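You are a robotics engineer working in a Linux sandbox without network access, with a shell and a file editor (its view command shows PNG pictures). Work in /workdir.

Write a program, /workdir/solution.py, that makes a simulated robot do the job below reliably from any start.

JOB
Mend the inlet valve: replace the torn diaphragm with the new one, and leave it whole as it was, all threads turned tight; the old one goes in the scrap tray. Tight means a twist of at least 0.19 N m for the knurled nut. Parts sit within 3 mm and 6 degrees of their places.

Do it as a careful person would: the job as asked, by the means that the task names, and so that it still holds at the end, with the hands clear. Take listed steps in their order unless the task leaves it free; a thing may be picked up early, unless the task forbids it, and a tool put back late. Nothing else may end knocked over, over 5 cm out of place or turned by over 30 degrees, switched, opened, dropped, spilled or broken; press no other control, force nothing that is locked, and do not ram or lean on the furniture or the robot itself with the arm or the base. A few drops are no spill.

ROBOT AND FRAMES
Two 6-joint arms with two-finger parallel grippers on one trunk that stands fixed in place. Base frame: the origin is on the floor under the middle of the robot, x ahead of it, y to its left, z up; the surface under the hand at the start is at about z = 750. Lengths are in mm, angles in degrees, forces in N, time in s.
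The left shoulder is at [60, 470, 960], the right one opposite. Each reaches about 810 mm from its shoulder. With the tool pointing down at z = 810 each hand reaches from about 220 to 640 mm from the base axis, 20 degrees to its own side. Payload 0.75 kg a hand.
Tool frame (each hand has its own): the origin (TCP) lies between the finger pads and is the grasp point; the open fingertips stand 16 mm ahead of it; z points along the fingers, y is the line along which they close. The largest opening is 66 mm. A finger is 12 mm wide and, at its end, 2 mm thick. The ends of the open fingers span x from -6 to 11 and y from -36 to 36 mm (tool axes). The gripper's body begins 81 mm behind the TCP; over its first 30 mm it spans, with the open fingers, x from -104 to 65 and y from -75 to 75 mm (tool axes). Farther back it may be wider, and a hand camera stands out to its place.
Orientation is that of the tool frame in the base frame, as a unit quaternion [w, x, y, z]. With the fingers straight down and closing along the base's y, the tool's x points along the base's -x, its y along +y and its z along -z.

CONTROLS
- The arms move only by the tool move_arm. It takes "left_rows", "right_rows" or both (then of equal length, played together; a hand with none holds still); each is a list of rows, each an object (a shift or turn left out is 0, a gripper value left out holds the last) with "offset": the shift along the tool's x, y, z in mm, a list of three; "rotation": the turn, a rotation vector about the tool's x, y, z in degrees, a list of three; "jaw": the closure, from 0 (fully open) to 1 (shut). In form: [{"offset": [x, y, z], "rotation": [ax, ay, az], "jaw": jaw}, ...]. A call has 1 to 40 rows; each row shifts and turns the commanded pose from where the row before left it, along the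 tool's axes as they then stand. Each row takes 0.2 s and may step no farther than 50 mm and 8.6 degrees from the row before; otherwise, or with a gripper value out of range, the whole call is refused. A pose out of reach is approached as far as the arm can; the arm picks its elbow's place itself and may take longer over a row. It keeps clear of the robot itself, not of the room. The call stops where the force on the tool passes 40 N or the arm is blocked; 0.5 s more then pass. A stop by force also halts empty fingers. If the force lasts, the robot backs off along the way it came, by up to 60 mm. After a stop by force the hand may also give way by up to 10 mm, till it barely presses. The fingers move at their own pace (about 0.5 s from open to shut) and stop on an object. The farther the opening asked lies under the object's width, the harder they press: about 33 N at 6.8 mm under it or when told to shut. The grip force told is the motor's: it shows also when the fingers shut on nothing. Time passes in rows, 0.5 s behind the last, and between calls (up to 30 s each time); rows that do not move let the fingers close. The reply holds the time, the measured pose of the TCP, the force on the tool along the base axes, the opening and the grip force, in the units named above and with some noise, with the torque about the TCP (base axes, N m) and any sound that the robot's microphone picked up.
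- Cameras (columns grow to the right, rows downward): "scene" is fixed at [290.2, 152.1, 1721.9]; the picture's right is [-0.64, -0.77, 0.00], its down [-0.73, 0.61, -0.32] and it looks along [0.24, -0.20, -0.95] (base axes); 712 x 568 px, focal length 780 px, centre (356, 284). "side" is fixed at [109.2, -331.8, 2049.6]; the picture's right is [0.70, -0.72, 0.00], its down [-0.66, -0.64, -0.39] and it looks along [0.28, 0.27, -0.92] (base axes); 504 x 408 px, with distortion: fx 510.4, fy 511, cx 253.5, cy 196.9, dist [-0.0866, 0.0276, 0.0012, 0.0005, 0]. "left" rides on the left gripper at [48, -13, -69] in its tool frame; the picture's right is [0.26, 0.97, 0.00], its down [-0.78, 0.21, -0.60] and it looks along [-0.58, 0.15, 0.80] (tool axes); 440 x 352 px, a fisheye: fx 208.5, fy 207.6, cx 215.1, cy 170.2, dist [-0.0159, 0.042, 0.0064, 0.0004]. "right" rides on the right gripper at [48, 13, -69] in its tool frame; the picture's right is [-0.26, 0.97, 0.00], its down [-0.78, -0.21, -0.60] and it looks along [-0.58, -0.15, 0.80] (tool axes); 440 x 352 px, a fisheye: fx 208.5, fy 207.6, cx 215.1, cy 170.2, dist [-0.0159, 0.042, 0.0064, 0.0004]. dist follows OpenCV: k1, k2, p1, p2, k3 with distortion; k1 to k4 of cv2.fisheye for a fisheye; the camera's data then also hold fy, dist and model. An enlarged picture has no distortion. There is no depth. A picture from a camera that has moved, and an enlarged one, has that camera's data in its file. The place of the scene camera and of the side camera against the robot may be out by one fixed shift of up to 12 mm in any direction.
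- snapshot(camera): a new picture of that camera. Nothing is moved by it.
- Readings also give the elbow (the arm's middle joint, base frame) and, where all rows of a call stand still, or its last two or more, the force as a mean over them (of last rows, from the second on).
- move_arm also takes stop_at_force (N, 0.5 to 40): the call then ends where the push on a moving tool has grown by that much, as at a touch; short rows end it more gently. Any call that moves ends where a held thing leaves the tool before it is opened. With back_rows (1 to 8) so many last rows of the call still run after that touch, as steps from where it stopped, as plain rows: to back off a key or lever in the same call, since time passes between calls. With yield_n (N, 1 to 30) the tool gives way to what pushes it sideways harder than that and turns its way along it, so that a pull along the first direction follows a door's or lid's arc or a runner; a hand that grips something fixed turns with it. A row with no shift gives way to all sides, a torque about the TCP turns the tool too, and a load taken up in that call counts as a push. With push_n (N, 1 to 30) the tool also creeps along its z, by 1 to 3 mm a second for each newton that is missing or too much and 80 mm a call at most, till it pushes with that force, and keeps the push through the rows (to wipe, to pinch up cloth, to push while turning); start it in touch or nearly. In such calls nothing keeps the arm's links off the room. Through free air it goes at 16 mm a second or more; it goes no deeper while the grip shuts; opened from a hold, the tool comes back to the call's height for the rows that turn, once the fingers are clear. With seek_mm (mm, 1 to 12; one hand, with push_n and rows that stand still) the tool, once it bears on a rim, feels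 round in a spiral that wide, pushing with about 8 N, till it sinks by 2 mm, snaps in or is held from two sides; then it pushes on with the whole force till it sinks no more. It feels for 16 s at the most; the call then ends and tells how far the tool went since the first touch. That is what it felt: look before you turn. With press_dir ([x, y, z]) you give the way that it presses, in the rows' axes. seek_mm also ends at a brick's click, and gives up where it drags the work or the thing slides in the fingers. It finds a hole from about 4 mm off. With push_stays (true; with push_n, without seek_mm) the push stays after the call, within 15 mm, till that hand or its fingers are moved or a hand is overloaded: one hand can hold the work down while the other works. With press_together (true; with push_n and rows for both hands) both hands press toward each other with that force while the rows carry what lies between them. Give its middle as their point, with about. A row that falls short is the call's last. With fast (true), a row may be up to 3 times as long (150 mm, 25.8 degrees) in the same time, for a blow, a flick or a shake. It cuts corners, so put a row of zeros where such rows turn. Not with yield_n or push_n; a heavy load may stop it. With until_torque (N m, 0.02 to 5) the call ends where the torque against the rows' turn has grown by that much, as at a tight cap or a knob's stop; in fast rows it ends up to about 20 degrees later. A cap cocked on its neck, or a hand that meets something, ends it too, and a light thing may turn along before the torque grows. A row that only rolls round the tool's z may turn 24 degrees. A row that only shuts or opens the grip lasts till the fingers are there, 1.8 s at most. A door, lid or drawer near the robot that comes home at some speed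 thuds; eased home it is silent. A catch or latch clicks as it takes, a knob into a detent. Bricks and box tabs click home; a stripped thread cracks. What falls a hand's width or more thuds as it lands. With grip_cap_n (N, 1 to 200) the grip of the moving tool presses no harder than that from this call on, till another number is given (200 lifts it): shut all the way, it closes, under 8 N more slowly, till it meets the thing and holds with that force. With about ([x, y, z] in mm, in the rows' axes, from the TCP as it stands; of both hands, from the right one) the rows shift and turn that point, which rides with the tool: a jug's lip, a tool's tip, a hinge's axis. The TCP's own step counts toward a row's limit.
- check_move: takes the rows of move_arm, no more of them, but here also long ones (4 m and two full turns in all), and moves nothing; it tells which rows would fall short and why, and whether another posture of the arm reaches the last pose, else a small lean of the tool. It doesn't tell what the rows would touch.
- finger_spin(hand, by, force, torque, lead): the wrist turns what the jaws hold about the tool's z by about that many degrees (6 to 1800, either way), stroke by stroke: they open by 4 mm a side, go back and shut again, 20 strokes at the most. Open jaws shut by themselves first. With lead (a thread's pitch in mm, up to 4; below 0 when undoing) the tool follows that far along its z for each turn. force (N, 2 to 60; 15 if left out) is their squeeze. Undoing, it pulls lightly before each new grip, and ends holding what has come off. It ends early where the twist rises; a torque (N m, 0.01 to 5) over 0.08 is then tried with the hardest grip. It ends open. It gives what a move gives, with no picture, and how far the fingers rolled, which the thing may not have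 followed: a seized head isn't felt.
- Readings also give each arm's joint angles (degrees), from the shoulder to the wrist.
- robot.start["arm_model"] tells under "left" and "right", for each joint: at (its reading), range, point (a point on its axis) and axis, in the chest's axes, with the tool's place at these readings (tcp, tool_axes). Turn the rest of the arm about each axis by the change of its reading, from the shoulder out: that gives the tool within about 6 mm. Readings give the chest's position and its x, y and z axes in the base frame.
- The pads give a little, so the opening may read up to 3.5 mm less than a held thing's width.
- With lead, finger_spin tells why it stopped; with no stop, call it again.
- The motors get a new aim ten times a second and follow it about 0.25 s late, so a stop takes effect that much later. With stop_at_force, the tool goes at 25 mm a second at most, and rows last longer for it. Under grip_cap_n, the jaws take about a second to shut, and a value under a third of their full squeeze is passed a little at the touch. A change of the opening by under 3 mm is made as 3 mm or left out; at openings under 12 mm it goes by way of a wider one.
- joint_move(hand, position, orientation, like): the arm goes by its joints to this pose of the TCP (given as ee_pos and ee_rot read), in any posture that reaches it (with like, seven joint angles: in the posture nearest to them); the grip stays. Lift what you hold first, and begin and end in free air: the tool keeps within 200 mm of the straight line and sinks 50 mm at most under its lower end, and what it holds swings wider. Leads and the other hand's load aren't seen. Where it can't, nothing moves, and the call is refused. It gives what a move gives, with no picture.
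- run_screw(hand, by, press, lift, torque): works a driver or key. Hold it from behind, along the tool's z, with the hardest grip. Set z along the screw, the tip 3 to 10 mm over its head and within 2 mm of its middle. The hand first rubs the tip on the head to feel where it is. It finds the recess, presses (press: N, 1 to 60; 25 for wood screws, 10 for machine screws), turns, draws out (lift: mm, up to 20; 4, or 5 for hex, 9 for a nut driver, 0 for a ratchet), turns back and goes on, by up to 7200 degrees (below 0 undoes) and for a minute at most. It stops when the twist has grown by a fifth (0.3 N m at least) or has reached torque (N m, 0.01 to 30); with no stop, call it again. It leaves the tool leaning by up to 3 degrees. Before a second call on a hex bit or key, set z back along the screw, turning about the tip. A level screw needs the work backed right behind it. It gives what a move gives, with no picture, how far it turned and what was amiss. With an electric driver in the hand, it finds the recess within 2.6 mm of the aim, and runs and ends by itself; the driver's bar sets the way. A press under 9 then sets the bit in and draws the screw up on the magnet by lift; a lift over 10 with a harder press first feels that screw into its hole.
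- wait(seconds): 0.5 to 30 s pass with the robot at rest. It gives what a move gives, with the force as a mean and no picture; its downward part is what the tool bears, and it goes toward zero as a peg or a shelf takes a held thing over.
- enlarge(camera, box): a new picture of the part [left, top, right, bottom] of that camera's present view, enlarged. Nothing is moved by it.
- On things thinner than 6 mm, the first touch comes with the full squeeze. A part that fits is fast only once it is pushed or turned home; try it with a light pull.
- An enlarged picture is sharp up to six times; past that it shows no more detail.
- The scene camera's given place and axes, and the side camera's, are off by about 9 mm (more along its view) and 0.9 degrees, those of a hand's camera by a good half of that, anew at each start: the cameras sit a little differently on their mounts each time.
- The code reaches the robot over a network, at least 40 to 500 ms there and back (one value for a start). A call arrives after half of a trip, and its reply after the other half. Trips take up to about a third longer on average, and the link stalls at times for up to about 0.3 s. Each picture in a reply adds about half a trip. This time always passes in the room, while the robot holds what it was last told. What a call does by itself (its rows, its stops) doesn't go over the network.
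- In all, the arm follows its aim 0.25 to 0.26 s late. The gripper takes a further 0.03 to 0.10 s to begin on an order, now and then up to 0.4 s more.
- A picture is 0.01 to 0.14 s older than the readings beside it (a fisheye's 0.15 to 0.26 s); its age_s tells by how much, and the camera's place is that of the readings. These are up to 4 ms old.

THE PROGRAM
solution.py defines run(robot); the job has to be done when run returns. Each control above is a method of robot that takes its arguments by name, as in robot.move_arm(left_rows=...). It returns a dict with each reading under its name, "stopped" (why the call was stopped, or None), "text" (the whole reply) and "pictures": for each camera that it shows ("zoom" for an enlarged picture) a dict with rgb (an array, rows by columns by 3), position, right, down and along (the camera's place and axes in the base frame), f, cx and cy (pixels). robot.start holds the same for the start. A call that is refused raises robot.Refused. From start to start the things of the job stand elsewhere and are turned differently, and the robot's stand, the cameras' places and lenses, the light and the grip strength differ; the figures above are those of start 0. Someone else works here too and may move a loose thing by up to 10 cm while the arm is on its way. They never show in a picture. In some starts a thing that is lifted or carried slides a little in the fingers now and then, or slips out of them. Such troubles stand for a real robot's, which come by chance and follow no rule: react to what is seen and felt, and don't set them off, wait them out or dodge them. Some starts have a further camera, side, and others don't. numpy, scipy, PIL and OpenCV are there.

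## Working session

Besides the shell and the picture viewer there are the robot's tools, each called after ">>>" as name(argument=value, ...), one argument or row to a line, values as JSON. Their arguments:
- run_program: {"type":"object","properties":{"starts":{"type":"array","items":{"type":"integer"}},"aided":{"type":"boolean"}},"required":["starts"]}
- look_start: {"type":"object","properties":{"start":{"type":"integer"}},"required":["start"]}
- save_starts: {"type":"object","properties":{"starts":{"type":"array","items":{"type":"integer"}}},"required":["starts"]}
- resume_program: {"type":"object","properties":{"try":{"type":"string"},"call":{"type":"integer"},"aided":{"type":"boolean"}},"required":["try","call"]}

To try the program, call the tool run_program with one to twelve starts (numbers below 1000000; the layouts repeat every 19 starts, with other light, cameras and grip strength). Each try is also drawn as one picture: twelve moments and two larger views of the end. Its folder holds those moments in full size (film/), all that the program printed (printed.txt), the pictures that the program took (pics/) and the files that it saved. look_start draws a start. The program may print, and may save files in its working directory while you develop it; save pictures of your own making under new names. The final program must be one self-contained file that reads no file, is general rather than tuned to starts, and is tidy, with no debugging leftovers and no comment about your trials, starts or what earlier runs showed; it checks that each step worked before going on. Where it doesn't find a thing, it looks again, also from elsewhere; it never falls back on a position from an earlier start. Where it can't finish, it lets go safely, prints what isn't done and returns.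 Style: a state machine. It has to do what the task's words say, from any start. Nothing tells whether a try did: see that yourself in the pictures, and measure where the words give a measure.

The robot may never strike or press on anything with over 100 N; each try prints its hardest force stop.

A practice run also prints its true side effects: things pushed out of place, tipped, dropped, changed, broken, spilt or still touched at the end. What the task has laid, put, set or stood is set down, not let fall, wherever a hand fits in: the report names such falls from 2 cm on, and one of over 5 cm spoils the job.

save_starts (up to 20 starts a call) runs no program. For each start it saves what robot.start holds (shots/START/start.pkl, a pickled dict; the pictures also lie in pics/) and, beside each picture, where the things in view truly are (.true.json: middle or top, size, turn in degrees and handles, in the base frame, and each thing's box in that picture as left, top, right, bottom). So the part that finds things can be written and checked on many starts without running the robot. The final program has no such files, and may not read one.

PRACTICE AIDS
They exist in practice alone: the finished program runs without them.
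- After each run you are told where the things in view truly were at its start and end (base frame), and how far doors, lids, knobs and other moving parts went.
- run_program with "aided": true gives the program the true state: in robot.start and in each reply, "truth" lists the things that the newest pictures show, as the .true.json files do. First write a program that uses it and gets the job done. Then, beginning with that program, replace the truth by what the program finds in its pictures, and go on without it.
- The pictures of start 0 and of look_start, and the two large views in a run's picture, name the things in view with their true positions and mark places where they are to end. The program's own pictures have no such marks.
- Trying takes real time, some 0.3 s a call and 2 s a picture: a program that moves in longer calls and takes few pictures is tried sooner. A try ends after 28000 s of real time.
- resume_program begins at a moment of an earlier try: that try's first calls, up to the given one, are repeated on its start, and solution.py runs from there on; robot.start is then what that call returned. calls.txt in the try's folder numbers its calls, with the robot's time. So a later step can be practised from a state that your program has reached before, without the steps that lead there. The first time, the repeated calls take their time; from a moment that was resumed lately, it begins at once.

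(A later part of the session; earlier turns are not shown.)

```bash
cd /workdir; sed -n 272,294p src/k_hand.py; cat src/a_head.py src/c_models.py src/j_ground.py
```

```text
    def has_at_hand(self, part, valve=None):
        """Whether a part stands upright on the board or the table, where the hand gets straight down on it."""
        pose = self.bench.pose(part)
        return lean_of(pose) < 6 * DEG and pose[2, 3] < self.bench.level + 8 and any(
            self.arm.reaches(levelled(pose) @ grasp, 34) and self.clearance(levelled(pose) @ grasp, valve) > 12
            and np.isfinite(self.hindrance(part, grasp)) for grasp in self.grasps(part))

    def tool_for(self, part, pose):
        """The tool's pose that gives the held part a pose."""
        return pose @ inv(self.arm.mount @ part.local)

    def pick(self, part, grasp=None):
        """Grip a part, straight from its top unless another grip is given, and lift it clear."""
        arm, bench = self.arm, self.bench
        if part.host is arm:
            return
        if grasp is None:
            stands = [bench.pose(part)] + ([self.survey.valve @ part.seat] if part.yaws else [])
            grasp = self.handiest(self.grasps(part),
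                                  lambda grip: self.hindrance(part, grip) + sum(self.effort(pose @ grip) for pose in stands))
        self.go_over(bench.pose(part) @ grasp @ shift(z=-52), part.opening)
        for back, reach in ((52, 3.0), (24, 1.5)):
            arm.step_to(arm.eased(bench.pose(part) @ grasp @ shift(z=-back)))
"""Mend the inlet valve: strip it, swap the diaphragm, build it up again and tighten the nuts.

The arms are soft and their readings are off by millimetres and degrees, so every grasp and every
fit is steered by the hand's camera: small 3-D models of the parts are fitted to the edges in its
pictures. Lengths are in mm; angles are in radians unless a name or a call says degrees.
"""
import copy
import itertools

import cv2
import numpy as np
from scipy.spatial.transform import Rotation

DEG = np.pi / 180


class Trouble(Exception):
    """A step did not work out. part is the thing, if any, that has to be looked for before the next try."""

    def __init__(self, message, part=None):
        super().__init__(message)
        self.part = part


# ---------------------------------------------------------------- poses (4 x 4 matrices)

def rigid(rot=None, pos=None):
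    pose = np.eye(4)
    if rot is not None:
        pose[:3, :3] = rot
    if pos is not None:
        pose[:3, 3] = pos
    return pose


def shift(x=0.0, y=0.0, z=0.0):
    return rigid(pos=(x, y, z))


def turn(x=0.0, y=0.0, z=0.0):
    return rigid(cv2.Rodrigues(np.array([x, y, z], float))[0])


def inv(pose):
    return rigid(pose[:3, :3].T, -pose[:3, :3].T @ pose[:3, 3])


def from_vector(vec):
    return shift(*vec[:3]) @ turn(*vec[3:])


def to_vector(pose):
    return np.r_[pose[:3, 3], Rotation.from_matrix(pose[:3, :3]).as_rotvec()]


def apply(pose, points):
    return np.asarray(points, float) @ pose[:3, :3].T + pose[:3, 3]


def unit(vec):
    return vec / np.maximum(np.linalg.norm(vec, axis=-1, keepdims=True), 1e-12)


def wrap(angle, period=2 * np.pi):
    return (angle + period / 2) % period - period / 2


def yaw_of(pose):
    return np.arctan2(pose[1, 0], pose[0, 0])


def lean_of(pose):
    return np.arccos(np.clip(pose[2, 2], -1, 1))


def upright(x, y, z, yaw=0.0):
    return shift(x, y, z) @ turn(z=yaw)


def levelled(pose):
    return upright(*pose[:3, 3], yaw_of(pose))


def apart(first, second):
    """The level distance between points."""
    return np.linalg.norm(np.asarray(first)[..., :2] - np.asarray(second)[..., :2], axis=-1)


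def spread(*sigmas):
    """Covariance of a pose from three shifts (mm) and three turns (degrees)."""
    return np.diag(np.square(np.r_[sigmas[:3], np.radians(sigmas[3:])]))


# ---------------------------------------------------------------- the things and the gripper
# A part's origin is the middle of its foot, the board's that of its top.
# The valve's x runs along its studs to the hose barb, and the coil's socket stands out on the side of -y.

STUD = 38.0
STUD_TOP = 114.0
THREAD = 6.0   # a nut comes free this high over its seat; it climbs 1 mm a turn
PLUG = shift(y=-35.1)
ALONG_X = shift(z=25) @ turn(y=90 * DEG)

BODY = [
    block('green', 150.3, 96.1, 0, 13, 2.5, 3.3),
    block('white', 96.4, 56.5, 33, 40.8, 2.8),
    block('white', 96, 56, 13, 33, 2.8, fit=False),
    cylinder('white', 8, 48, 76, at=ALONG_X, fit=False),
    cylinder('brass', 13, -60, -48, at=ALONG_X, fit=False),
    cylinder('brass', 6, -72, -60, at=ALONG_X, fit=False),
] + [round_body('steel', [(3, 42), (3, STUD_TOP - 1.2), (2, STUD_TOP)], at=shift(x), sides=16, fit=False)
     for x in (-STUD, STUD)]
PLUNGER = [cylinder('steel', 6, 0, 26.5), cylinder('steel', 3, 26.5, 33)]
SPRING = [cylinder('copper', 5.85, 0, 12)]
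BONNET = [block('black', 96.1, 50.1, 0, 7, 4.2), cylinder('black', 10, 7, 62, fit=False)]
RING = [cylinder('brass', 19, 0, 9), disc('any', 10.3, 9, fit=False)]
COIL = [
    cylinder('red', 20.55, 0, 29.5),
    block('red', 22, 34.1, 0.4, 11.5, at=shift(y=-27.05)),
    block('white', 20, 13, 11.5, 30.65, 1.2, 0.3, at=PLUG),
    disc('brass', 2, 30.65, at=PLUG @ shift(-4.5), sides=16),
    disc('brass', 2, 30.65, at=PLUG @ shift(4.5), sides=16),
]
YOKE = [block('steel', 99.9, 30, 0, 7.8, 5, 0.3), disc('black', 11.45, 7.8)]
NUT = [round_body('brass', [(11.9, 0), (12.38, 0.45), (12.38, 12.8), (11.9, 13.25)])]
TRAY_HALF = np.array([55.0, 42.5])
TRAY = [block('tray', 110, 85, 0, 22, 6)]
TRAY_FLOOR = [block('tray', 130, 105, 0, 4)]
BOARD_HALF = np.array([310.0, 115.0])
BOARD_THICKNESS = 9.0
BOARD = [block('wood', *2 * BOARD_HALF, -BOARD_THICKNESS, 0)]
TABLE_TOP = 750.0
TABLE = [block('table', 800, 1400, -20, 0, at=shift(x=550))]
STAND_EDGE = 186.0   # the plate that bears the arms overhangs the table this far
STAND = [block('any', 2 * STAND_EDGE, 1140, 795, 833)]


def diaphragm_solids(stuff):
    return [cylinder(stuff, 19, 0.5, 4), cylinder(stuff, 9, 4, 21.6, creases=True), disc('black', 6.5, 21.6)]


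def finger_solids(opening, fit=False):
    """Both fingers in the tool's frame. Each level: z, the far and the near x, and the faces' offsets."""
    levels = [(16.4, -2.05, 7.95, 0, 1.0, 1.5), (-43.6, -22.7, 18.1, 5.7, 21, 33)]
    return [Solid('finger', [[(far, side * (opening / 2 + inner), z), (near, side * (opening / 2 + inner), z),
                              (near, side * (opening / 2 + near_back), z), (far, side * (opening / 2 + far_back), z)]
                             for z, far, near, inner, far_back, near_back in levels], fit=fit) for side in (-1, 1)]


# ---------------------------------------------------------------- the free places

CELL = 4.0
XS, YS = np.arange(120, 800, CELL), np.arange(-560, 560, CELL)
PLACES = np.dstack(np.meshgrid(XS, YS, indexing='ij'))
NUT_REACH = 566.0   # how far from a shoulder the fingers still point straight down on a nut with ease
FINGER_ROOM = 36.0


def outside(pose, half, points):
    """How far level points lie outside a rectangle; below zero inside it."""
    local = (np.asarray(points)[..., :2] - pose[:2, 3]) @ levelled(pose)[:2, :2]
    gaps = np.abs(local) - half
    return np.linalg.norm(np.maximum(gaps, 0), axis=-1) + np.minimum(gaps.max(-1), 0)


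def floor_at(bench, places):
    """The height of the board or the table."""
    return bench.level - BOARD_THICKNESS * (outside(bench.board, BOARD_HALF, places) > 0)


def studs_of(valve):
    return apply(valve, [[x, 0, STUD_TOP] for x in (-STUD, STUD)])


def farther_stud(valve, arm):
    return apart(studs_of(valve), arm.chain.shoulder).max()


def find_board(snapshots, valve):
    """The board's pose, from the patch round the valve that is yellower than the table."""
    wood = np.zeros(PLACES.shape[:2], bool)
    near = apart(PLACES, valve[:3, 3]) < 350
    for snapshot in snapshots:
        seen = snapshot.layer(snapshot.features(1.0), XS, YS, valve[2, 3])
        bright = seen[..., 0] > np.percentile(seen[near, 0], 85) - 1.8
        yellow = np.uint8(np.clip(100 + 25 * seen[..., 2], 0, 255))
        split = cv2.threshold(yellow[bright & near], 0, 255, cv2.THRESH_OTSU)[0]
        wood |= bright & (yellow > split)
    wood = cv2.morphologyEx(np.uint8(wood), cv2.MORPH_OPEN, np.ones((7, 7)))
    labels = cv2.connectedComponents(cv2.morphologyEx(wood, cv2.MORPH_CLOSE, np.ones((7, 7))))[1]
    counts = np.bincount(labels[near], minlength=2)[1:]
    patch = PLACES[labels == 1 + np.argmax(counts)]
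    if len(patch) * CELL ** 2 < 2 * np.prod(BOARD_HALF):
        raise Trouble('the board is not in sight')
    middle, (length, width), angle = cv2.minAreaRect(np.float32(patch))
    pose = upright(*middle, valve[2, 3], (angle + 90 * (length < width)) * DEG)

    def misfit(trial):
        gaps = outside(trial, BOARD_HALF, PLACES[rim])
        return np.sum(np.where(wood[rim] > 0, 1, -1) * np.tanh(gaps / CELL))

    rim = np.abs(outside(pose, BOARD_HALF, PLACES)) < 40
    for size in (8, 8, 8, 4, 4, 2, 2, 1):
        steps = [upright(size * x, size * y, 0, size * yaw / 300) for x, y, yaw in np.mgrid[-1:2, -1:2, -1:2].reshape(3, -1).T]
        pose = min((pose @ step for step in steps), key=misfit)
    return pose


class Ground:
    """Where the table and the board were seen bare, and how much level room there is round each place."""

    def __init__(self, bench, snapshots):
        self.bench = bench
        gaps = outside(bench.board, BOARD_HALF, PLACES)
        self.room = np.zeros(gaps.shape)
        for surface, height in ((gaps < 0, bench.level), (gaps > 0, bench.level - BOARD_THICKNESS)):
            bare = np.zeros(gaps.shape, bool)
            for snapshot in snapshots:
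                seen = snapshot.layer(snapshot.features(1.0), XS, YS, height)
                plain = surface & (seen[..., 3] < 0.3 * EDGE_WEIGHT) & (seen[..., 0] > np.percentile(seen[gaps < 0, 0], 85) - 1.8)
                if np.sum(plain & (gaps < 80)) > 200:
                    usual = np.median(seen[plain & (gaps < 80)], axis=0)
                    bare |= plain & np.all(np.abs(seen - usual)[..., :3] < [1.1, 0.8, 0.8], axis=2)
            self.room = np.maximum(self.room, CELL * cv2.distanceTransform(np.pad(np.uint8(bare), 1), cv2.DIST_L2, 5)[1:-1, 1:-1])
        self.spots = {}

    def is_open(self, place):
        """Whether a place lies on or by the bare surfaces, rather than among what else stands on the table."""
        return apart(PLACES[self.room > 20], place).min(initial=np.inf) < 90 or outside(self.bench.board, BOARD_HALF, place) < 10

    def strays(self, snapshots, part):
        """The places on the bare surfaces where all pictures show something unknown, the likeliest for a lost part first."""
        bench = self.bench
        points = np.dstack([PLACES, floor_at(bench, PLACES) + 5])
        least = np.full(self.room.shape, np.inf)
        for snapshot in snapshots:
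            eye, seen = snapshot.camera[:3, 3], snapshot.layer(snapshot.features(1.0), XS, YS, points[..., 2])
            known = bench.meets(eye, points.reshape(-1, 3) - eye)[1].reshape(least.shape) > STUFF_NAMES.index('table')
            dark = seen[..., 0] < np.percentile(seen[self.room > 0, 0], 85) - 3.0
            hidden = cv2.dilate(cv2.morphologyEx(np.uint8(dark), cv2.MORPH_OPEN, np.ones((4, 4))) | known, np.ones((7, 7)))
            least = np.minimum(least, np.where(hidden, np.inf, seen[..., 3] / EDGE_WEIGHT))
        bare = (self.room > CELL) | (outside(bench.board, BOARD_HALF, PLACES) < -15)
        count, labels = cv2.connectedComponents(cv2.erode(np.uint8(bare & np.isfinite(least) & (least > 0.5)), np.ones((2, 2))))
        patches = [points[labels == label] for label in range(1, count)]
        cells = np.pi * (part.size / CELL) ** 2
        patches.sort(key=lambda patch: abs(np.log(len(patch) / cells)) + apart(patch[0], part.local[:3, 3]) / 120)
        return [patch.mean(0) for patch in patches if len(patch) > 5 and self.is_open(patch.mean(0))]

    def reserve(self, part, arms, valves):
        """Choose a place for a part that the arms reach, clear of the valve at each of some poses."""
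        bench = self.bench
        own = max(part.radius, FINGER_ROOM)
        others = [(other.radius, other.local[:3, 3]) for other in bench.lying() if other is not part]
        others += [(other.radius, spot[:3, 3]) for other, spot in self.spots.items() if other is not part]
        lack = 4 * np.maximum(part.radius + 10 - self.room, 0)
        cost = 0.5 * np.maximum(part.radius + 30 - self.room, 0) + 0.1 * apart(PLACES, valves[0][:3, 3])
        cost += 0.3 * np.maximum(STAND_EDGE + 115 - PLACES[..., 0], 0)
        for radius, place in others:
            lack += np.maximum(own + max(radius, FINGER_ROOM) + 8 - apart(PLACES, place), 0)
        for arm in arms:
            reach = apart(PLACES, arm.chain.shoulder)
            lack += np.maximum(reach - 560, 0) + np.maximum(250 - reach, 0)
            cost += 0.3 * np.maximum(np.abs(reach - 410) - 70, 0)
        for stud in np.vstack([studs_of(valve) for valve in valves]):
            lack += np.maximum(part.radius + 80 - apart(PLACES, stud), 0)
            cost += np.maximum(145 - apart(PLACES, stud), 0)
        best = np.unravel_index(np.argmin(cost + 10 * lack), cost.shape)
        if lack[best] > 25:
            raise Trouble(f'there is no free place for the {part.name}')
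        self.spots[part] = shift(*PLACES[best], floor_at(bench, PLACES[best]))
        return self.spots[part]

    def slide_for(self, arm):
        """The pose nearest to the valve's own at which an arm reaches both nuts and nothing is in the way."""
        bench, valve = self.bench, self.bench.survey.valve
        rim = apply(valve, [[x, y, 0] for x in np.linspace(-76, 76, 9) for y in np.linspace(-48, 48, 7)])[:, :2]
        slides = np.mgrid[-130:131:5, -130:131:5].reshape(2, -1).T
        reach = apart(studs_of(valve)[:, :2] + slides[:, None], arm.chain.shoulder).max(1)
        cost = np.linalg.norm(slides, axis=1) + 3 * np.maximum(reach - NUT_REACH, 0) + 20 * np.maximum(reach - NUT_REACH - 10, 0)
        outward = unit((valve[:3, 3] - arm.chain.shoulder)[:2])
        cost += 2 * np.maximum(np.abs(slides @ [-outward[1], outward[0]]) - 0.15 * np.abs(slides @ outward) - 3, 0)
        cost += 3 * np.maximum(outside(bench.board, BOARD_HALF, rim + slides[:, None]).max(1) - 8, 0)
        for part in bench.lying():
            half = TRAY_HALF if part is bench.tray else np.full(2, 0.85 * part.radius)
            gaps = np.min([outside(part.local, half, rim + share * slides[:, None]) for share in (0.4, 0.7, 1)], axis=(0, 2))
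            wanted = min(10, outside(part.local, half, rim).min())
            cost += np.minimum(10 * np.maximum(wanted - gaps, 0), 60 if part is bench.new else np.inf)
        if farther_stud(valve, arm) < NUT_REACH + 6:
            return valve
        return shift(*slides[np.argmin(cost)]) @ valve
```

```bash
cd /workdir; cat src/i_bench.py; cat exp/off.py
```

```text
# ---------------------------------------------------------------- what lies where

class Part:
    """A loose thing. It rides on its host (the survey's valve, an arm's camera, another part or None) at local."""

    def __init__(self, name, solids, seat=None, entry=0.0, grasp=0.0, opening=0, width=0.0,
                 yaws=None, squeeze=200, thread=0.0, tilts=()):
        self.name, self.solids = name, solids
        self.seat = seat                            # its pose on what it belongs on
        self.entry = entry                          # how high over its seat it meets its guides
        self.grasp = grasp                          # the TCP's height over its foot
        self.opening, self.width = opening, width   # the jaws' opening before and in the grip
        self.yaws = yaws                            # the hand's turns on it in degrees; None for a round part
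        self.squeeze = squeeze                      # the cap on the grip's force
        self.thread = thread                        # how high over its seat it comes off its thread
        self.holders = []                           # the hosts on which it has a seat
        self.host, self.local = None, np.eye(4)
        self.origin = None                          # its host and its pose on that before it was lifted or lost
        self.lost = True
        self.seated = True                          # only then does it count as a piece of its host's model
        self.radius = radius_of(solids)
        self.middle = (corners_of(solids).min(0) + corners_of(solids).max(0)) / 2
        self.size = np.linalg.norm(corners_of(solids) - self.middle, axis=1).max()
        self.swing = 180 if solids is COIL else 90 if yaws else 0   # the turns that tell its poses apart
        rests = [resting(solids, np.radians(tilt)) for tilt in ((0, 0), *tilts)]
        self.rests = [shift(*-apply(rest, self.middle)[:2]) @ rest for rest in rests]   # upright, and toppled by its tilts

    def own_doubt(self, pose, doubt):
        """A covariance of the part's pose, brought from base axes about its middle into its own frame."""
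        pivot = adjoint(inv(pose) @ shift(*apply(pose, self.middle)))
        return pivot @ doubt @ pivot.T

    def sits_on(self, host):
        return self.host is host and self.seated

    def judge_seat(self):
        """Whether it was seen in its seat or on its thread. If so it is taken to lie just there, as there is little play."""
        miss = inv(self.seat) @ self.local
        height = np.clip(miss[2, 3], 0, self.thread)
        self.seated = (np.hypot(*miss[:2, 3]) < 3.2 and abs(miss[2, 3] - height) < 2.6 and lean_of(miss) < 5.5 * DEG
                       and (not self.yaws or abs(yaw_of(miss)) < 4.5 * DEG))
        if self.seated:
            self.local = self.seat @ upright(0, 0, height, yaw_of(miss))
        return self.seated


def ends_swapped(view, pose):
    """A nut is bored from below only. Gives 1 where the end in view belies a pose, -1 where it agrees, 0 where none shows."""
    facing = unit(inv(pose @ shift(z=6.6))[:3, 3])[2]
    rings = corners_of([disc('any', radius, 13.25 * (facing > 0)) for radius in (2, 3, 4, 7)])
    *inner, outer = log_colour(view.colours(view.project(apply(pose, rings)).reshape(4, -1, 2)))
    bored = np.mean(np.any((inner < outer.min(0) - 0.12) | (inner > outer.max(0) + 0.12), axis=2)) > 0.25
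    return 0 if abs(facing) < 0.22 else 1 if bored == (facing > 0) else -1


class Guess:
    """A way in which a lost part may lie, and how that has fared in the views so far."""

    def __init__(self, part, pile, pose, doubt, credit=0):
        self.part, self.pile = part, pile     # its solids with what may still ride on it, and the rider that would be missing
        self.pose, self.doubt = pose, part.own_doubt(pose, doubt)
        self.credit = credit                  # its merit before any view
        self.tests, self.sightings = {}, {}   # by view: its fit, and whether the part's ends look swapped in it

    @property
    def merit(self):
        return self.credit + sum(fit.count - fit.missed for fit in self.tests.values())

    @property
    def trust(self):
        """The share of the outline that was found in the two best views."""
        return sum(sorted(self.tests[view].share for view in self.sightings)[-2:]) / 2

    def test(self, view, camera, scenery):
        solids = self.pile[0]
        fit = fit_model(view, solids, inv(camera) @ self.pose, self.doubt, scenery)
        if not self.sightings:
            fit = max(fit, fit_model(view, solids, fit.pose, self.doubt / 2, scenery), key=lambda f: f.count)
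        self.tests[view] = fit
        if fit.share > 0.45 and fit.count > (12 if fit.share > 0.7 else 25):
            self.sightings[view] = ends_swapped(view, fit.pose) if solids is NUT else 0
            self.pose = camera @ fit.pose
            self.doubt = np.linalg.inv(fit.info / 4 + np.linalg.inv(self.doubt)) + spread(1.5, 1.5, 1.5, 2, 2, 2)

    def refined(self, sights):
        """This guess, or one that leans away from it and fits the views clearly better."""
        middle, best = shift(*apply(self.pose, self.part.middle)), self
        for way in np.arange(0, 360, 60) * DEG:
            pose = middle @ turn(0.4 * np.cos(way), 0.4 * np.sin(way)) @ inv(middle) @ self.pose
            guess = Guess(self.part, self.pile, pose, spread(2, 2, 3, 8, 8, 6), self.credit)
            for sight in sights + sights:
                guess.test(*sight)
            best = guess if guess.merit > max(best.merit, self.merit + 60) else best
        return best


class Bench:
    """The valve, its parts and the things round it, and the looks that keep their poses up to date."""

    def __init__(self, survey):
        self.survey = survey
        self.board = None
        self.tray = Part('scrap tray', TRAY, yaws=(0, 180))
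        self.nuts = [Part('knurled nut', NUT, shift(x, 0, 102.3), 11.7, 20.2, 38, 23.8, thread=THREAD, tilts=[(0, 90)])
                     for x in (-STUD, STUD)]
        self.yoke = Part('yoke', YOKE, shift(z=94.5), 19.5, 18.4, 46, 28.8, (0, 180))
        self.coil = Part('coil', COIL, shift(z=65), 39, 31, 54, 40, (45, 135), tilts=[(20, 88), (20, -88), (0, 180)])
        self.bonnet = Part('bonnet', BONNET, shift(z=42), 72, 53, 36, 19, (0, 180), tilts=[(105, 0), (0, 125)])
        self.ring = Part('spacer ring', RING, shift(z=14), 48, 18.4, 52, 37, tilts=[(0, 90)])
        self.spring = Part('spring', SPRING, shift(z=26.5), 7, 19, 26, 10.9, tilts=[(0, 90)])
        self.plunger = Part('plunger', PLUNGER, shift(z=13.6), 8, 27, 26, 10.4, tilts=[(0, 90)])
        self.old, self.new = (Part(name, diaphragm_solids(stuff), shift(z=30.4), 10.4, 28, 30, 16, squeeze=16, tilts=[(0, 119)])
                              for name, stuff in (('torn diaphragm', 'brown'), ('new diaphragm', 'blue')))
        self.upper = self.nuts + [self.yoke, self.coil, self.bonnet]
        self.stack = [self.new, self.bonnet, self.ring, self.coil, self.yoke]   # in the order in which they go on
        self.parts = [self.ring, self.spring, self.plunger, self.old, self.new] + self.upper + [self.tray]   # riders first
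        for part in self.upper + [self.old, self.new]:
            part.holders = [survey]
        self.plunger.holders, self.spring.holders, self.ring.holders = [self.old, self.new], [self.plunger], [self.bonnet]
        for part in self.upper + [self.ring, self.spring, self.plunger, self.old]:
            part.host, part.local, part.lost = part.holders[0], part.seat, False

    @property
    def level(self):
        """The height of the board's top."""
        return self.survey.valve[2, 3]

    def frame(self, host):
        if host is None:
            return np.eye(4)
        if isinstance(host, Part):
            return self.pose(host)
        return host.camera if isinstance(host, Arm) else host.valve

    def pose(self, part):
        return self.frame(part.host) @ part.local

    def hand_over(self, part, host, pose=None):
        part.host, part.local = host, inv(self.frame(host)) @ (self.pose(part) if pose is None else pose)

    def held_by(self, arm):
        return next((part for part in self.parts if part.host is arm), None)

    def bearer(self, host):
        """What bears a pile of parts in the end: the survey's valve, an arm or None."""
        return self.bearer(host.host) if isinstance(host, Part) else host

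    def lying(self):
        """The known things that lie about on the board and the table."""
        return [part for part in self.parts if part.host is None and not part.lost]

    def missing(self, host):
        return isinstance(host, Part) and (host.lost or self.missing(host.host))

    def body(self):
        """The bare valve. While the bonnet is off, its recess shows the colour of the diaphragm in it."""
        inside = [part for part in (self.old, self.new) if part.host is self.survey and self.bonnet.host is not self.survey]
        return BODY + [disc(part.solids[0].stuff, 19.55, 40.8) for part in inside]

    def model(self, thing):
        """The solids of a part or of the valve with what rides on it, and the list of all that they stand for."""
        if thing is self.survey:
            solids, riders = self.body(), [part for part in self.upper if part.host is thing]
        else:
            solids, riders = thing.solids, [part for part in self.parts if part.host is thing and thing is not self.tray]
        members = [thing]
        for rider in (part for part in riders if part.seated):
            more, within = self.model(rider)
            solids = solids + [solid.moved(rider.local, fit=rider is not self.ring) for solid in more]   # the ring has much play
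            members += within
        return solids, members

    def things(self, without=()):
        """All that is known but some things, as a scene."""
        valve = self.survey.valve
        things = [(STAND, np.eye(4)), (TABLE, shift(z=TABLE_TOP if valve is None else self.level - BOARD_THICKNESS))]
        if self.board is not None:
            things.append((BOARD, self.board))
        if valve is not None:
            things += [(TRAY_FLOOR if part is self.tray else part.solids, self.pose(part))
                       for part in self.parts if not self.missing(part) and part not in without]
            things += [] if self.survey in without else [(self.body(), valve)]
        return things

    def scenery(self, eye, without=()):
        """The same as a camera is to see it."""
        return eye.own_parts() + [(solids, inv(eye.camera) @ pose) for solids, pose in self.things(without)]

    def standing(self):
        """The scene without what the hands carry."""
        return self.things([part for part in self.parts if isinstance(self.bearer(part), Arm)])

    def meets(self, start, rays):
        """The heights at which rays from a point meet what stands about, and the stuffs there."""
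        rays = unit(np.array(rays))
        far, stuff = cast([(solids, shift(*-start) @ pose) for solids, pose in self.standing()], rays)
        return np.maximum(start[2] + far * rays[:, 2], self.level - BOARD_THICKNESS), stuff

    def support(self, place):
        """The height of what would bear a small thing at a place."""
        rays = [(x, y, -1000) for x in (-7, 0, 7) for y in (-7, 0, 7)]
        return np.median(self.meets(np.r_[place[:2], self.level + 1000], rays)[0])

    def sunk(self, part, pose):
        """Whether a pose would put a part deep into the board or the table."""
        corners = apply(pose, corners_of(part.solids))
        return corners[:, 2].min() < floor_at(self, corners).min() - 11

    def fit(self, eye, thing, pose, doubt, new_view=True):
        """Fit a thing's model, from a pose with the covariance doubt, to an enlarged view."""
        solids, members = self.model(thing)
        in_camera = inv(eye.camera) @ pose
        if new_view:
            sway = 2.5 * np.sqrt(doubt[0, 0]) * eye.lens['f'] / np.linalg.norm(in_camera[:3, 3])
            eye.zoom(apply(pose, corners_of(solids)), 8 + min(sway, 30))
        others = self.scenery(eye, members)
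        if thing is self.survey and self.board is None:
            others.append((BOARD, in_camera))
        guess = in_camera if self.bearer(thing) is eye else inv(eye.camera) @ pose
        fit = fit_model(eye.view, solids, guess, doubt, others)
        for _ in range(2):
            if fit.share > 0.85 or doubt[0, 0] < 16:
                break
            fit = max(fit, fit_model(eye.view, solids, fit.pose, doubt / 4, others), key=lambda f: f.share)
        return fit

    def see_valve(self, arm):
        """Fit the valve to a new picture. Tells whether it was found; glare may blot out much of it."""
        survey = self.survey
        survey.wander(arm)
        doubt = 1.5 * survey.doubt(survey.valve_slopes(arm)) + spread(0.7, 0.7, 0.7, 0.3, 0.3, 0.3)
        fit = self.fit(arm, survey, survey.valve, doubt)
        if fit.share < 0.7:
            fit = max(fit, self.fit(arm, survey, survey.valve, doubt + spread(6, 6, 0, 0, 0, 5), False), key=lambda f: f.share)
        miss = pose_gap(survey.valve, arm.camera @ fit.pose)
        expected = np.linalg.norm(miss[:3]) < 2.5 and np.linalg.norm(miss[3:]) < 1.5 * DEG
        if fit.share > (0.35 if expected else 0.6) and fit.count > (30 if expected else 50):
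            survey.saw_valve(arm, fit)
            return True
        return False

    def see_part(self, eye, part, doubt, least=0.42, new_view=True):
        """Fit a part to a picture; doubt is the covariance of its present pose. Tells whether it was found."""
        fit = self.fit(eye, part, self.pose(part), doubt, new_view)
        if fit.share > least and fit.count > 25 and not self.sunk(part, eye.camera @ fit.pose):
            self.hand_over(part, part.host, eye.camera @ fit.pose)
            return True
        return False

    def see_fingers(self, arm):
        """Tie the camera's mount to the fingers that it sees."""
        arm.zoom(apply(arm.tool, [[x, y * (arm.opening / 2 + 8), z] for x in (-15, 20) for y in (-1, 1) for z in (22, -15)]))
        doubt = 1.5 * self.survey.doubt(self.survey.mount_slopes(arm)) + spread(0.5, 0.5, 0.5, 0.2, 0.2, 0.2)
        fit = fit_model(arm.view, finger_solids(arm.opening, fit=True), inv(arm.mount), doubt, self.scenery(arm)[1:])
        if fit.share > 0.6:
            self.survey.saw_fingers(arm, fit)

    def search_valve(self, eye, around, reach, swing):
        """Search a camera's whole picture for the valve, within reach (mm) and swing (degrees) of the pose around."""
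        best = Fit(np.eye(4))
        for number, (_, pose) in enumerate(eye.snapshot().likely_poses(self.model(self.survey)[0], around, reach, swing)):
            fit = self.fit(eye, self.survey, pose, spread(6, 6, 4, 2.5, 2.5, 7))
            best = fit if fit.share > best.share and fit.count > 100 else best
            if best.share > 0.8 and (swing < 180 or number > 0):
                break
        return best if best.share > 0.6 else None

    # ---- lost parts

    def lose(self, part):
        if not part.lost and not isinstance(part.host, Arm):
            part.origin = part.host, part.local
        self.hand_over(part, None)
        part.lost, part.seated = True, False

    def seats_near(self, part, place, reach=30):
        seats = [self.frame(host) @ part.seat for host in part.holders if not self.missing(host)]
        return [seat for seat in seats if apart(seat[:3, 3], place) < reach]

    def has_room(self, part, pose):
        """Whether a part can have a pose: in the guides of a seat, or else without sticking in anything."""
        corners = apply(pose, corners_of(part.solids))
        gaps = [solid.gaps(apply(inv(at), corners)).min()
                for solids, at in self.standing() for solid in solids if solid.stuff not in GROUNDS]
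        return bool(self.seats_near(part, pose[:3, 3], 8)) or (min(gaps) > -4.5 and not self.sunk(part, pose))

    def matches(self, snapshot, part, rest, place, reach):
        """The scores and poses of what looks like a part in one of its rests, level with a place and within reach of it."""
        swing = part.swing if abs(rest[2, 2]) > 0.99 else 180
        models = [[solid.moved(rest) for solid in solids] for solids, _ in self.piles(part)[:2]]
        return [(score, pose @ rest) for solids in models
                for score, pose in snapshot.likely_poses(solids, shift(*place), reach, swing, 3)]

    def suspects(self, snapshot, part, rest, place, reach):
        """The scores and places of those matches that no known thing of the same stuff accounts for."""
        eye = snapshot.camera[:3, 3]
        for score, pose in self.matches(snapshot, part, rest, np.r_[place[:2], self.level], reach):
            ray = apply(pose, part.middle) - eye
            (height,), (stuff,) = self.meets(eye, [ray])
            if STUFF_NAMES[stuff] != part.solids[0].stuff:
                yield score, eye + ray * (1 + (height - self.level) / ray[2])

    def piles(self, part):
        """The models of a part alone and with more and more of what rode on it, each with the first rider that it lacks."""
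        rider = next((other for other in self.parts if other.host is part), None)
        piles = [(part.solids, rider)]
        for solids, gone in self.piles(rider) if rider else []:
            piles.append((part.solids + [solid.moved(rider.local) for solid in solids], gone))
        return piles

    def guesses(self, snapshot, part, place):
        """The ways in which a part may lie near a place: as the picture suggests, or in the guides of a seat."""
        levels = {max(round(self.support(place) - self.level), 0), 0}
        matches = [match for rest in part.rests for level in levels
                   for match in self.matches(snapshot, part, rest, np.r_[place[:2], self.level + level - 3], 40)]
        starts = [(pose, spread(4, 4, 5, 7, 7, 7)) for _, pose in sorted(matches, key=lambda match: -match[0])[:8]]
        for seat in self.seats_near(part, place):
            seat = seat @ turn(z=yaw_of(inv(seat) @ part.local))
            starts += [(shift(z=height) @ seat, spread(1.5, 1.5, 3, 4, 4, 6), 35) for height in np.linspace(0, part.entry, 3)]
        return [Guess(part, pile, *start) for start in starts for pile in self.piles(part)]

    def accept(self, guess):
        """Note where a lost part has been found, and on what."""
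        part, pose, gone = guess.part, guess.pose, guess.pile[1]
        if sum(guess.sightings.values()) > 0:
            pose = pose @ shift(*2 * part.middle) @ DOWN
        if part.swing == 90 and abs(yaw_of(inv(part.local) @ pose)) > np.pi / 2:
            pose = pose @ turn(z=np.pi)
        part.local, part.lost = pose, False
        for host in part.holders:
            miss = inv(self.frame(host) @ part.seat) @ pose
            if np.hypot(*miss[:2, 3]) < 5 and -5 < miss[2, 3] < part.entry - 2 and lean_of(miss) < 20 * DEG:
                self.hand_over(part, host)
                part.judge_seat()
        if part is self.old and outside(self.tray.local, TRAY_HALF, apply(pose, part.middle)) < -15:
            self.hand_over(part, self.tray)
        if gone:
            self.lose(gone)
# offline: gives all src + dev names, and ld(path)
import glob,os
os.environ['OMP_NUM_THREADS']='1'
_n=__name__; __name__='<run_path>'
for _f in sorted(glob.glob('/workdir/src/[a-z]_*.py'))+['/workdir/exp/dev.py']: exec(compile(open(_f).read(),_f,'exec'))
def ld(p): reg(); return pickle.load(open(p,'rb'))
def overlay(pic,scene,scale=2,col=(255,0,255),only=99):
    v=View(pic); im=cv2.resize(pic['rgb'],None,fx=scale,fy=scale,interpolation=cv2.INTER_CUBIC)
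    for i,(m,p) in enumerate(scene[:only]):
        import copy
        mm=[copy.copy(s) for s in m]
        for s in mm: s.fit=True
        e=Edges(v,mm,p,[x for j,x in enumerate(scene) if j!=i],spacing=3,guard=1.0)
        for q in (v.project(apply(p,e.points))+.5)*scale-.5: cv2.circle(im,(int(round(q[0]*8)),int(round(q[1]*8))),5,col,-1,cv2.LINE_AA,3)
    return im
def sheet(ims,path,cols=3):
    h=max(i.shape[0] for i in ims); w=max(i.shape[1] for i in ims); rows=-(-len(ims)//cols); o=np.zeros((rows*h,cols*w,3),np.uint8)
    for k,i in enumerate(ims): o[k//cols*h:k//cols*h+i.shape[0],k%cols*w:k%cols*w+i.shape[1]]=i
    cv2.imwrite(path,o[...,::-1])
def geofit(obs,build,P,free,iters=3,width=2.0,fixpose=False,verbose=True):
    """obs: list of dict(view,pose,others,key,prior,guess); build(P,key)->solids"""
    for it in range(iters):
        keys={o['key'] for o in obs}
        base={k:build(P,k) for k in keys}
        pert={n:{k:build({**P,n:P[n]+0.05},k) for k in keys} for n in free}
        H=np.zeros((len(free),)*2);g=np.zeros(len(free));store=[];res=[]
        for o in obs:
            v=o['view'];S=base[o['key']]; e=Edges(v,S,o['pose'],o['others'])
            if len(e.points)<10: store.append(None); continue
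            px,J=edge_slopes(v,e,o['pose']); off,w=edge_offsets(v,e,px,width*1.5)
            w=np.minimum(w/0.4,1)/(1+(off/width)**2)**2/1.5**2; res.append(off[w>0.1])
            G=np.zeros((len(px),len(free))); si=e.origin[:,0].astype(int)
            for j,n in enumerate(free):
                for s in np.unique(si):
                    m=si==s; C=pert[n][o['key']][s].corners; a=C[e.origin[m,1].astype(int)]; b=C[e.origin[m,2].astype(int)]
                    G[m,j]=np.sum((a+e.origin[m,3:4]*(b-a)-e.points[m])*J[m,:3],1)/0.05
            F=np.linalg.inv(o['prior']); A=J.T@(w[:,None]*J)+F; B=J.T@(w[:,None]*G); a=J.T@(w*off)-F@to_vector(inv(o['guess'])@o['pose'])
            Ai=np.linalg.inv(A); H+=G.T@(w[:,None]*G)-B.T@Ai@B; g+=G.T@(w*off)-B.T@Ai@a; store.append((Ai,B,a))
        H+=np.eye(len(free))*1.0
        d=np.linalg.solve(H,g)
        for n,x in zip(free,d): P[n]+=x
        for o,s in zip(obs,store):
            if s: o['pose']=o['pose']@from_vector(s[0]@(s[2]-s[1]@d))
    sd=np.sqrt(np.diag(np.linalg.inv(H)))
    if verbose: print('med res %.2f'%np.median(np.abs(np.concatenate(res))),' '.join('%s=%.2f(%.2f)'%(n,P[n],s) for n,s in zip(free,sd)))
def pic_of(s): return {**s['pic'],'rgb':cv2.imdecode(s['jpg'],1)}
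def show(run,ids,cols=4,scale=.75):
    S=ld(f'/workdir/runs/{run}/shots.pkl')
    ims=[cv2.resize(overlay(pic_of(S[i]),[(S[i]['solids'],S[i]['fit'].pose)]+list(S[i]['others']),1,only=1),None,fx=scale,fy=scale,interpolation=cv2.INTER_AREA) for i in ids]
    for i,im in zip(ids,ims): cv2.putText(im,str(i),(3,14),0,.5,(0,255,0),1)
    sheet(ims,'/tmp/o.png',min(cols,len(ims))); return S
def moves(run,step=3):
    S=ld(f'/workdir/runs/{run}/shots.pkl'); last=None; out=[]
    for i,s in enumerate(S):
        b=[t for t in s['truth'] or [] if 'body' in t['name']]
        if b:
            c=np.r_[b[0]['centre'][:2],b[0]['yaw']]
            if last is None or np.abs(c-last).max()>=step: out.append('@%d %d,%d,%d'%(s['call'],*c)); last=c
    _print(run,'; '.join(out))
def found_img(s,scale=2):
    v=View(pic_of(s)); pose=s['fit'].pose; e=Edges(v,s['solids'],pose,list(s['others']))
    px,_=edge_slopes(v,e,pose); noise=np.hypot(0.5,0.12*v.f/np.linalg.norm(pose[:3,3])); off,w=edge_offsets(v,e,px,1.6*noise/.6)
    im=cv2.resize(pic_of(s)['rgb'],None,fx=scale,fy=scale,interpolation=cv2.INTER_CUBIC)
    for q,o,ww in zip((px+.5)*scale-.5,off,w): cv2.circle(im,(int(q[0]*8),int(q[1]*8)),9,(0,255,0) if ww>.12 and abs(o)<2.2*noise else (255,255,0) if ww>.12 else (255,0,0),-1,cv2.LINE_AA,3)
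    return im
def showf(run,ids,cols=3,scale=1):
    S=ld(f'/workdir/runs/{run}/shots.pkl'); sheet([found_img(S[i],scale) for i in ids],'/tmp/o.png',min(cols,len(ids))); return S
def showx(run,ids,scale=.7,top=2):
    X=ld(f'/workdir/runs/{run}/exams.pkl'); ims=[]
    for i in ids:
        e=X[i]; gs=sorted(e['guesses'],key=lambda g:-g['merit'])
        for k,v in enumerate(e['views']):
            pic=pic_of(v)
            for g,c in list(zip(gs,[(255,0,255),(0,255,255),(255,255,0)]))[:top][::-1]: pic={**pic,'rgb':overlay(pic,[(g['solids'],g['fits'][k].pose)]+v['others'],1,c,1)}
            im=cv2.resize(pic['rgb'],None,fx=scale,fy=scale,interpolation=cv2.INTER_AREA); cv2.putText(im,str(i),(3,14),0,.5,(0,255,0),1); ims.append(im)
    sheet(ims,'/tmp/o.png',min(len(ims),3 if scale>.55 else 6)); return X
```

View /workdir/runs/058_start143/film.png

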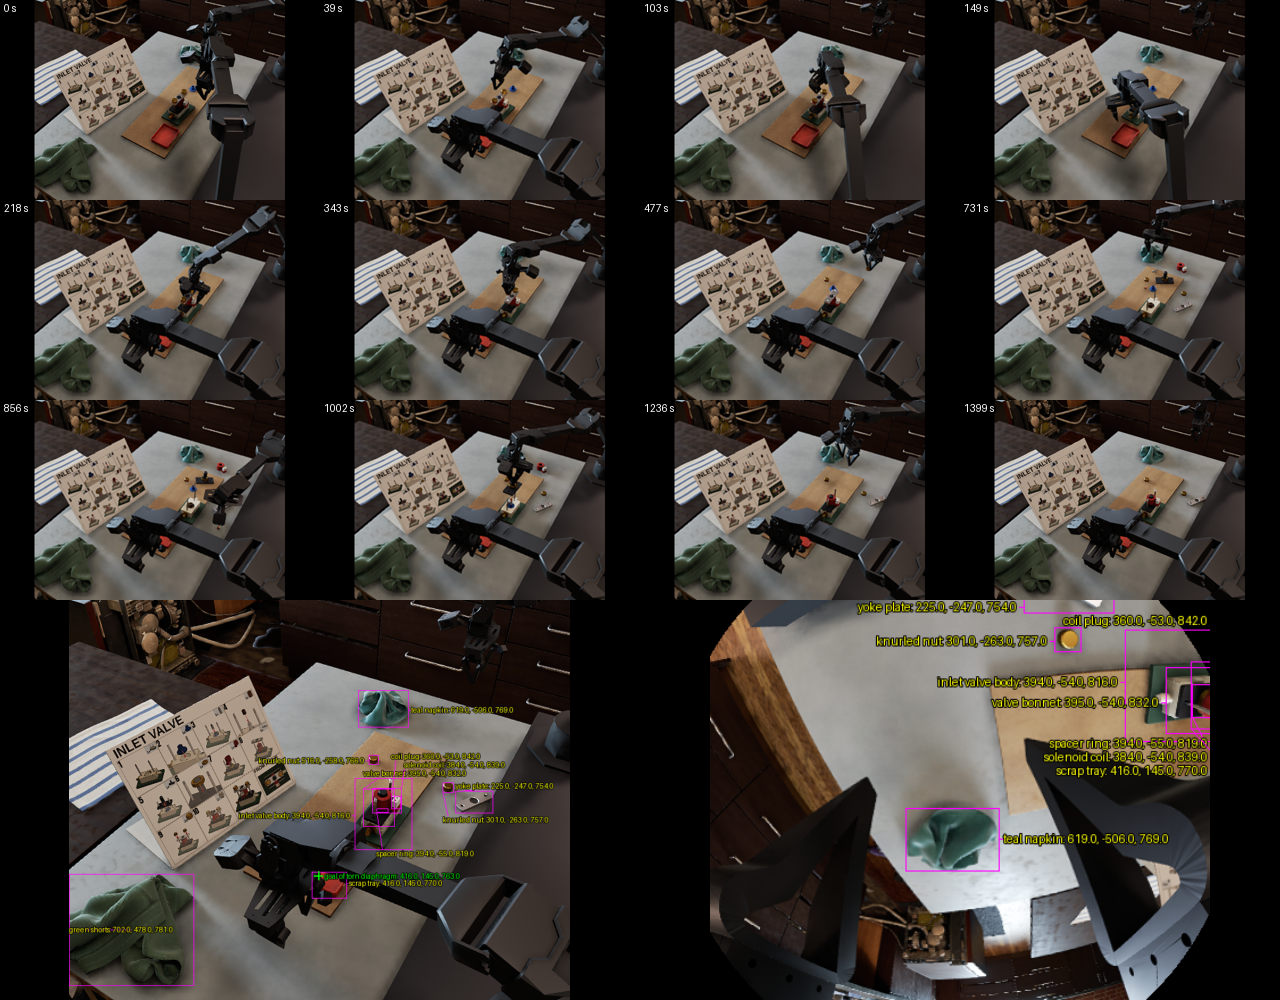

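```bash
cd /workdir; cat runs/058_start139/printed.txt; wc -l runs/058_start139/calls.txt; ls runs/058_start139/pics | wc -l; ls runs/058_start139/pics | sed -n '1,6p'; sed -n '400,404p' runs/058_start139/calls.txt | cut -c1-250; ls runs/058_start143/pics | grep png | tail -n 60 | tr '\n' ' '
```

```text
strip: the grip on the yoke is 40.0 mm wide
recover: the valve is not to be found
recover: the valve is not to be found
recover: the valve is not to be found
recover: the valve is not to be found
The valve is mended, its nuts took 0.37 and 0.35 N m, and the torn diaphragm lies in the scrap tray.
989 runs/058_start139/calls.txt
450
000_left.json
000_left.png
000_right.json
000_right.png
000_scene.json
000_scene.png
400 580.0 s enlarge
401 580.3 s enlarge
402 580.5 s enlarge
403 580.8 s enlarge
404 581.8 s joint_move
772_zoom.png 773_zoom.png 785_zoom.png 786_zoom.png 791_zoom.png 793_zoom.png 801_zoom.png 807_zoom.png 810_zoom.png 811_zoom.png 834_zoom.png 835_zoom.png 840_zoom.png 842_zoom.png 848_zoom.png 853_zoom.png 855_zoom.png 856_zoom.png 874_zoom.png 875_zoom.png 880_zoom.png 882_zoom.png 883_zoom.png 890_right.png 891_zoom.png 894_right.png 897_right.png 900_right.png 905_left.png 909_left.png 912_left.png 917_right.png 918_zoom.png 921_zoom.png 924_zoom.png 930_right.png 931_zoom.png 934_right.png 937_right.png 940_right.png 944_right.png 945_zoom.png 948_zoom.png 951_zoom.png 957_right.png 958_zoom.png 961_right.png 964_right.png 967_right.png 970_right.png 971_zoom.png 974_zoom.png 977_zoom.png 984_right.png 985_zoom.png 988_right.png 991_right.png 994_right.png 997_right.png 998_zoom.png 
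```

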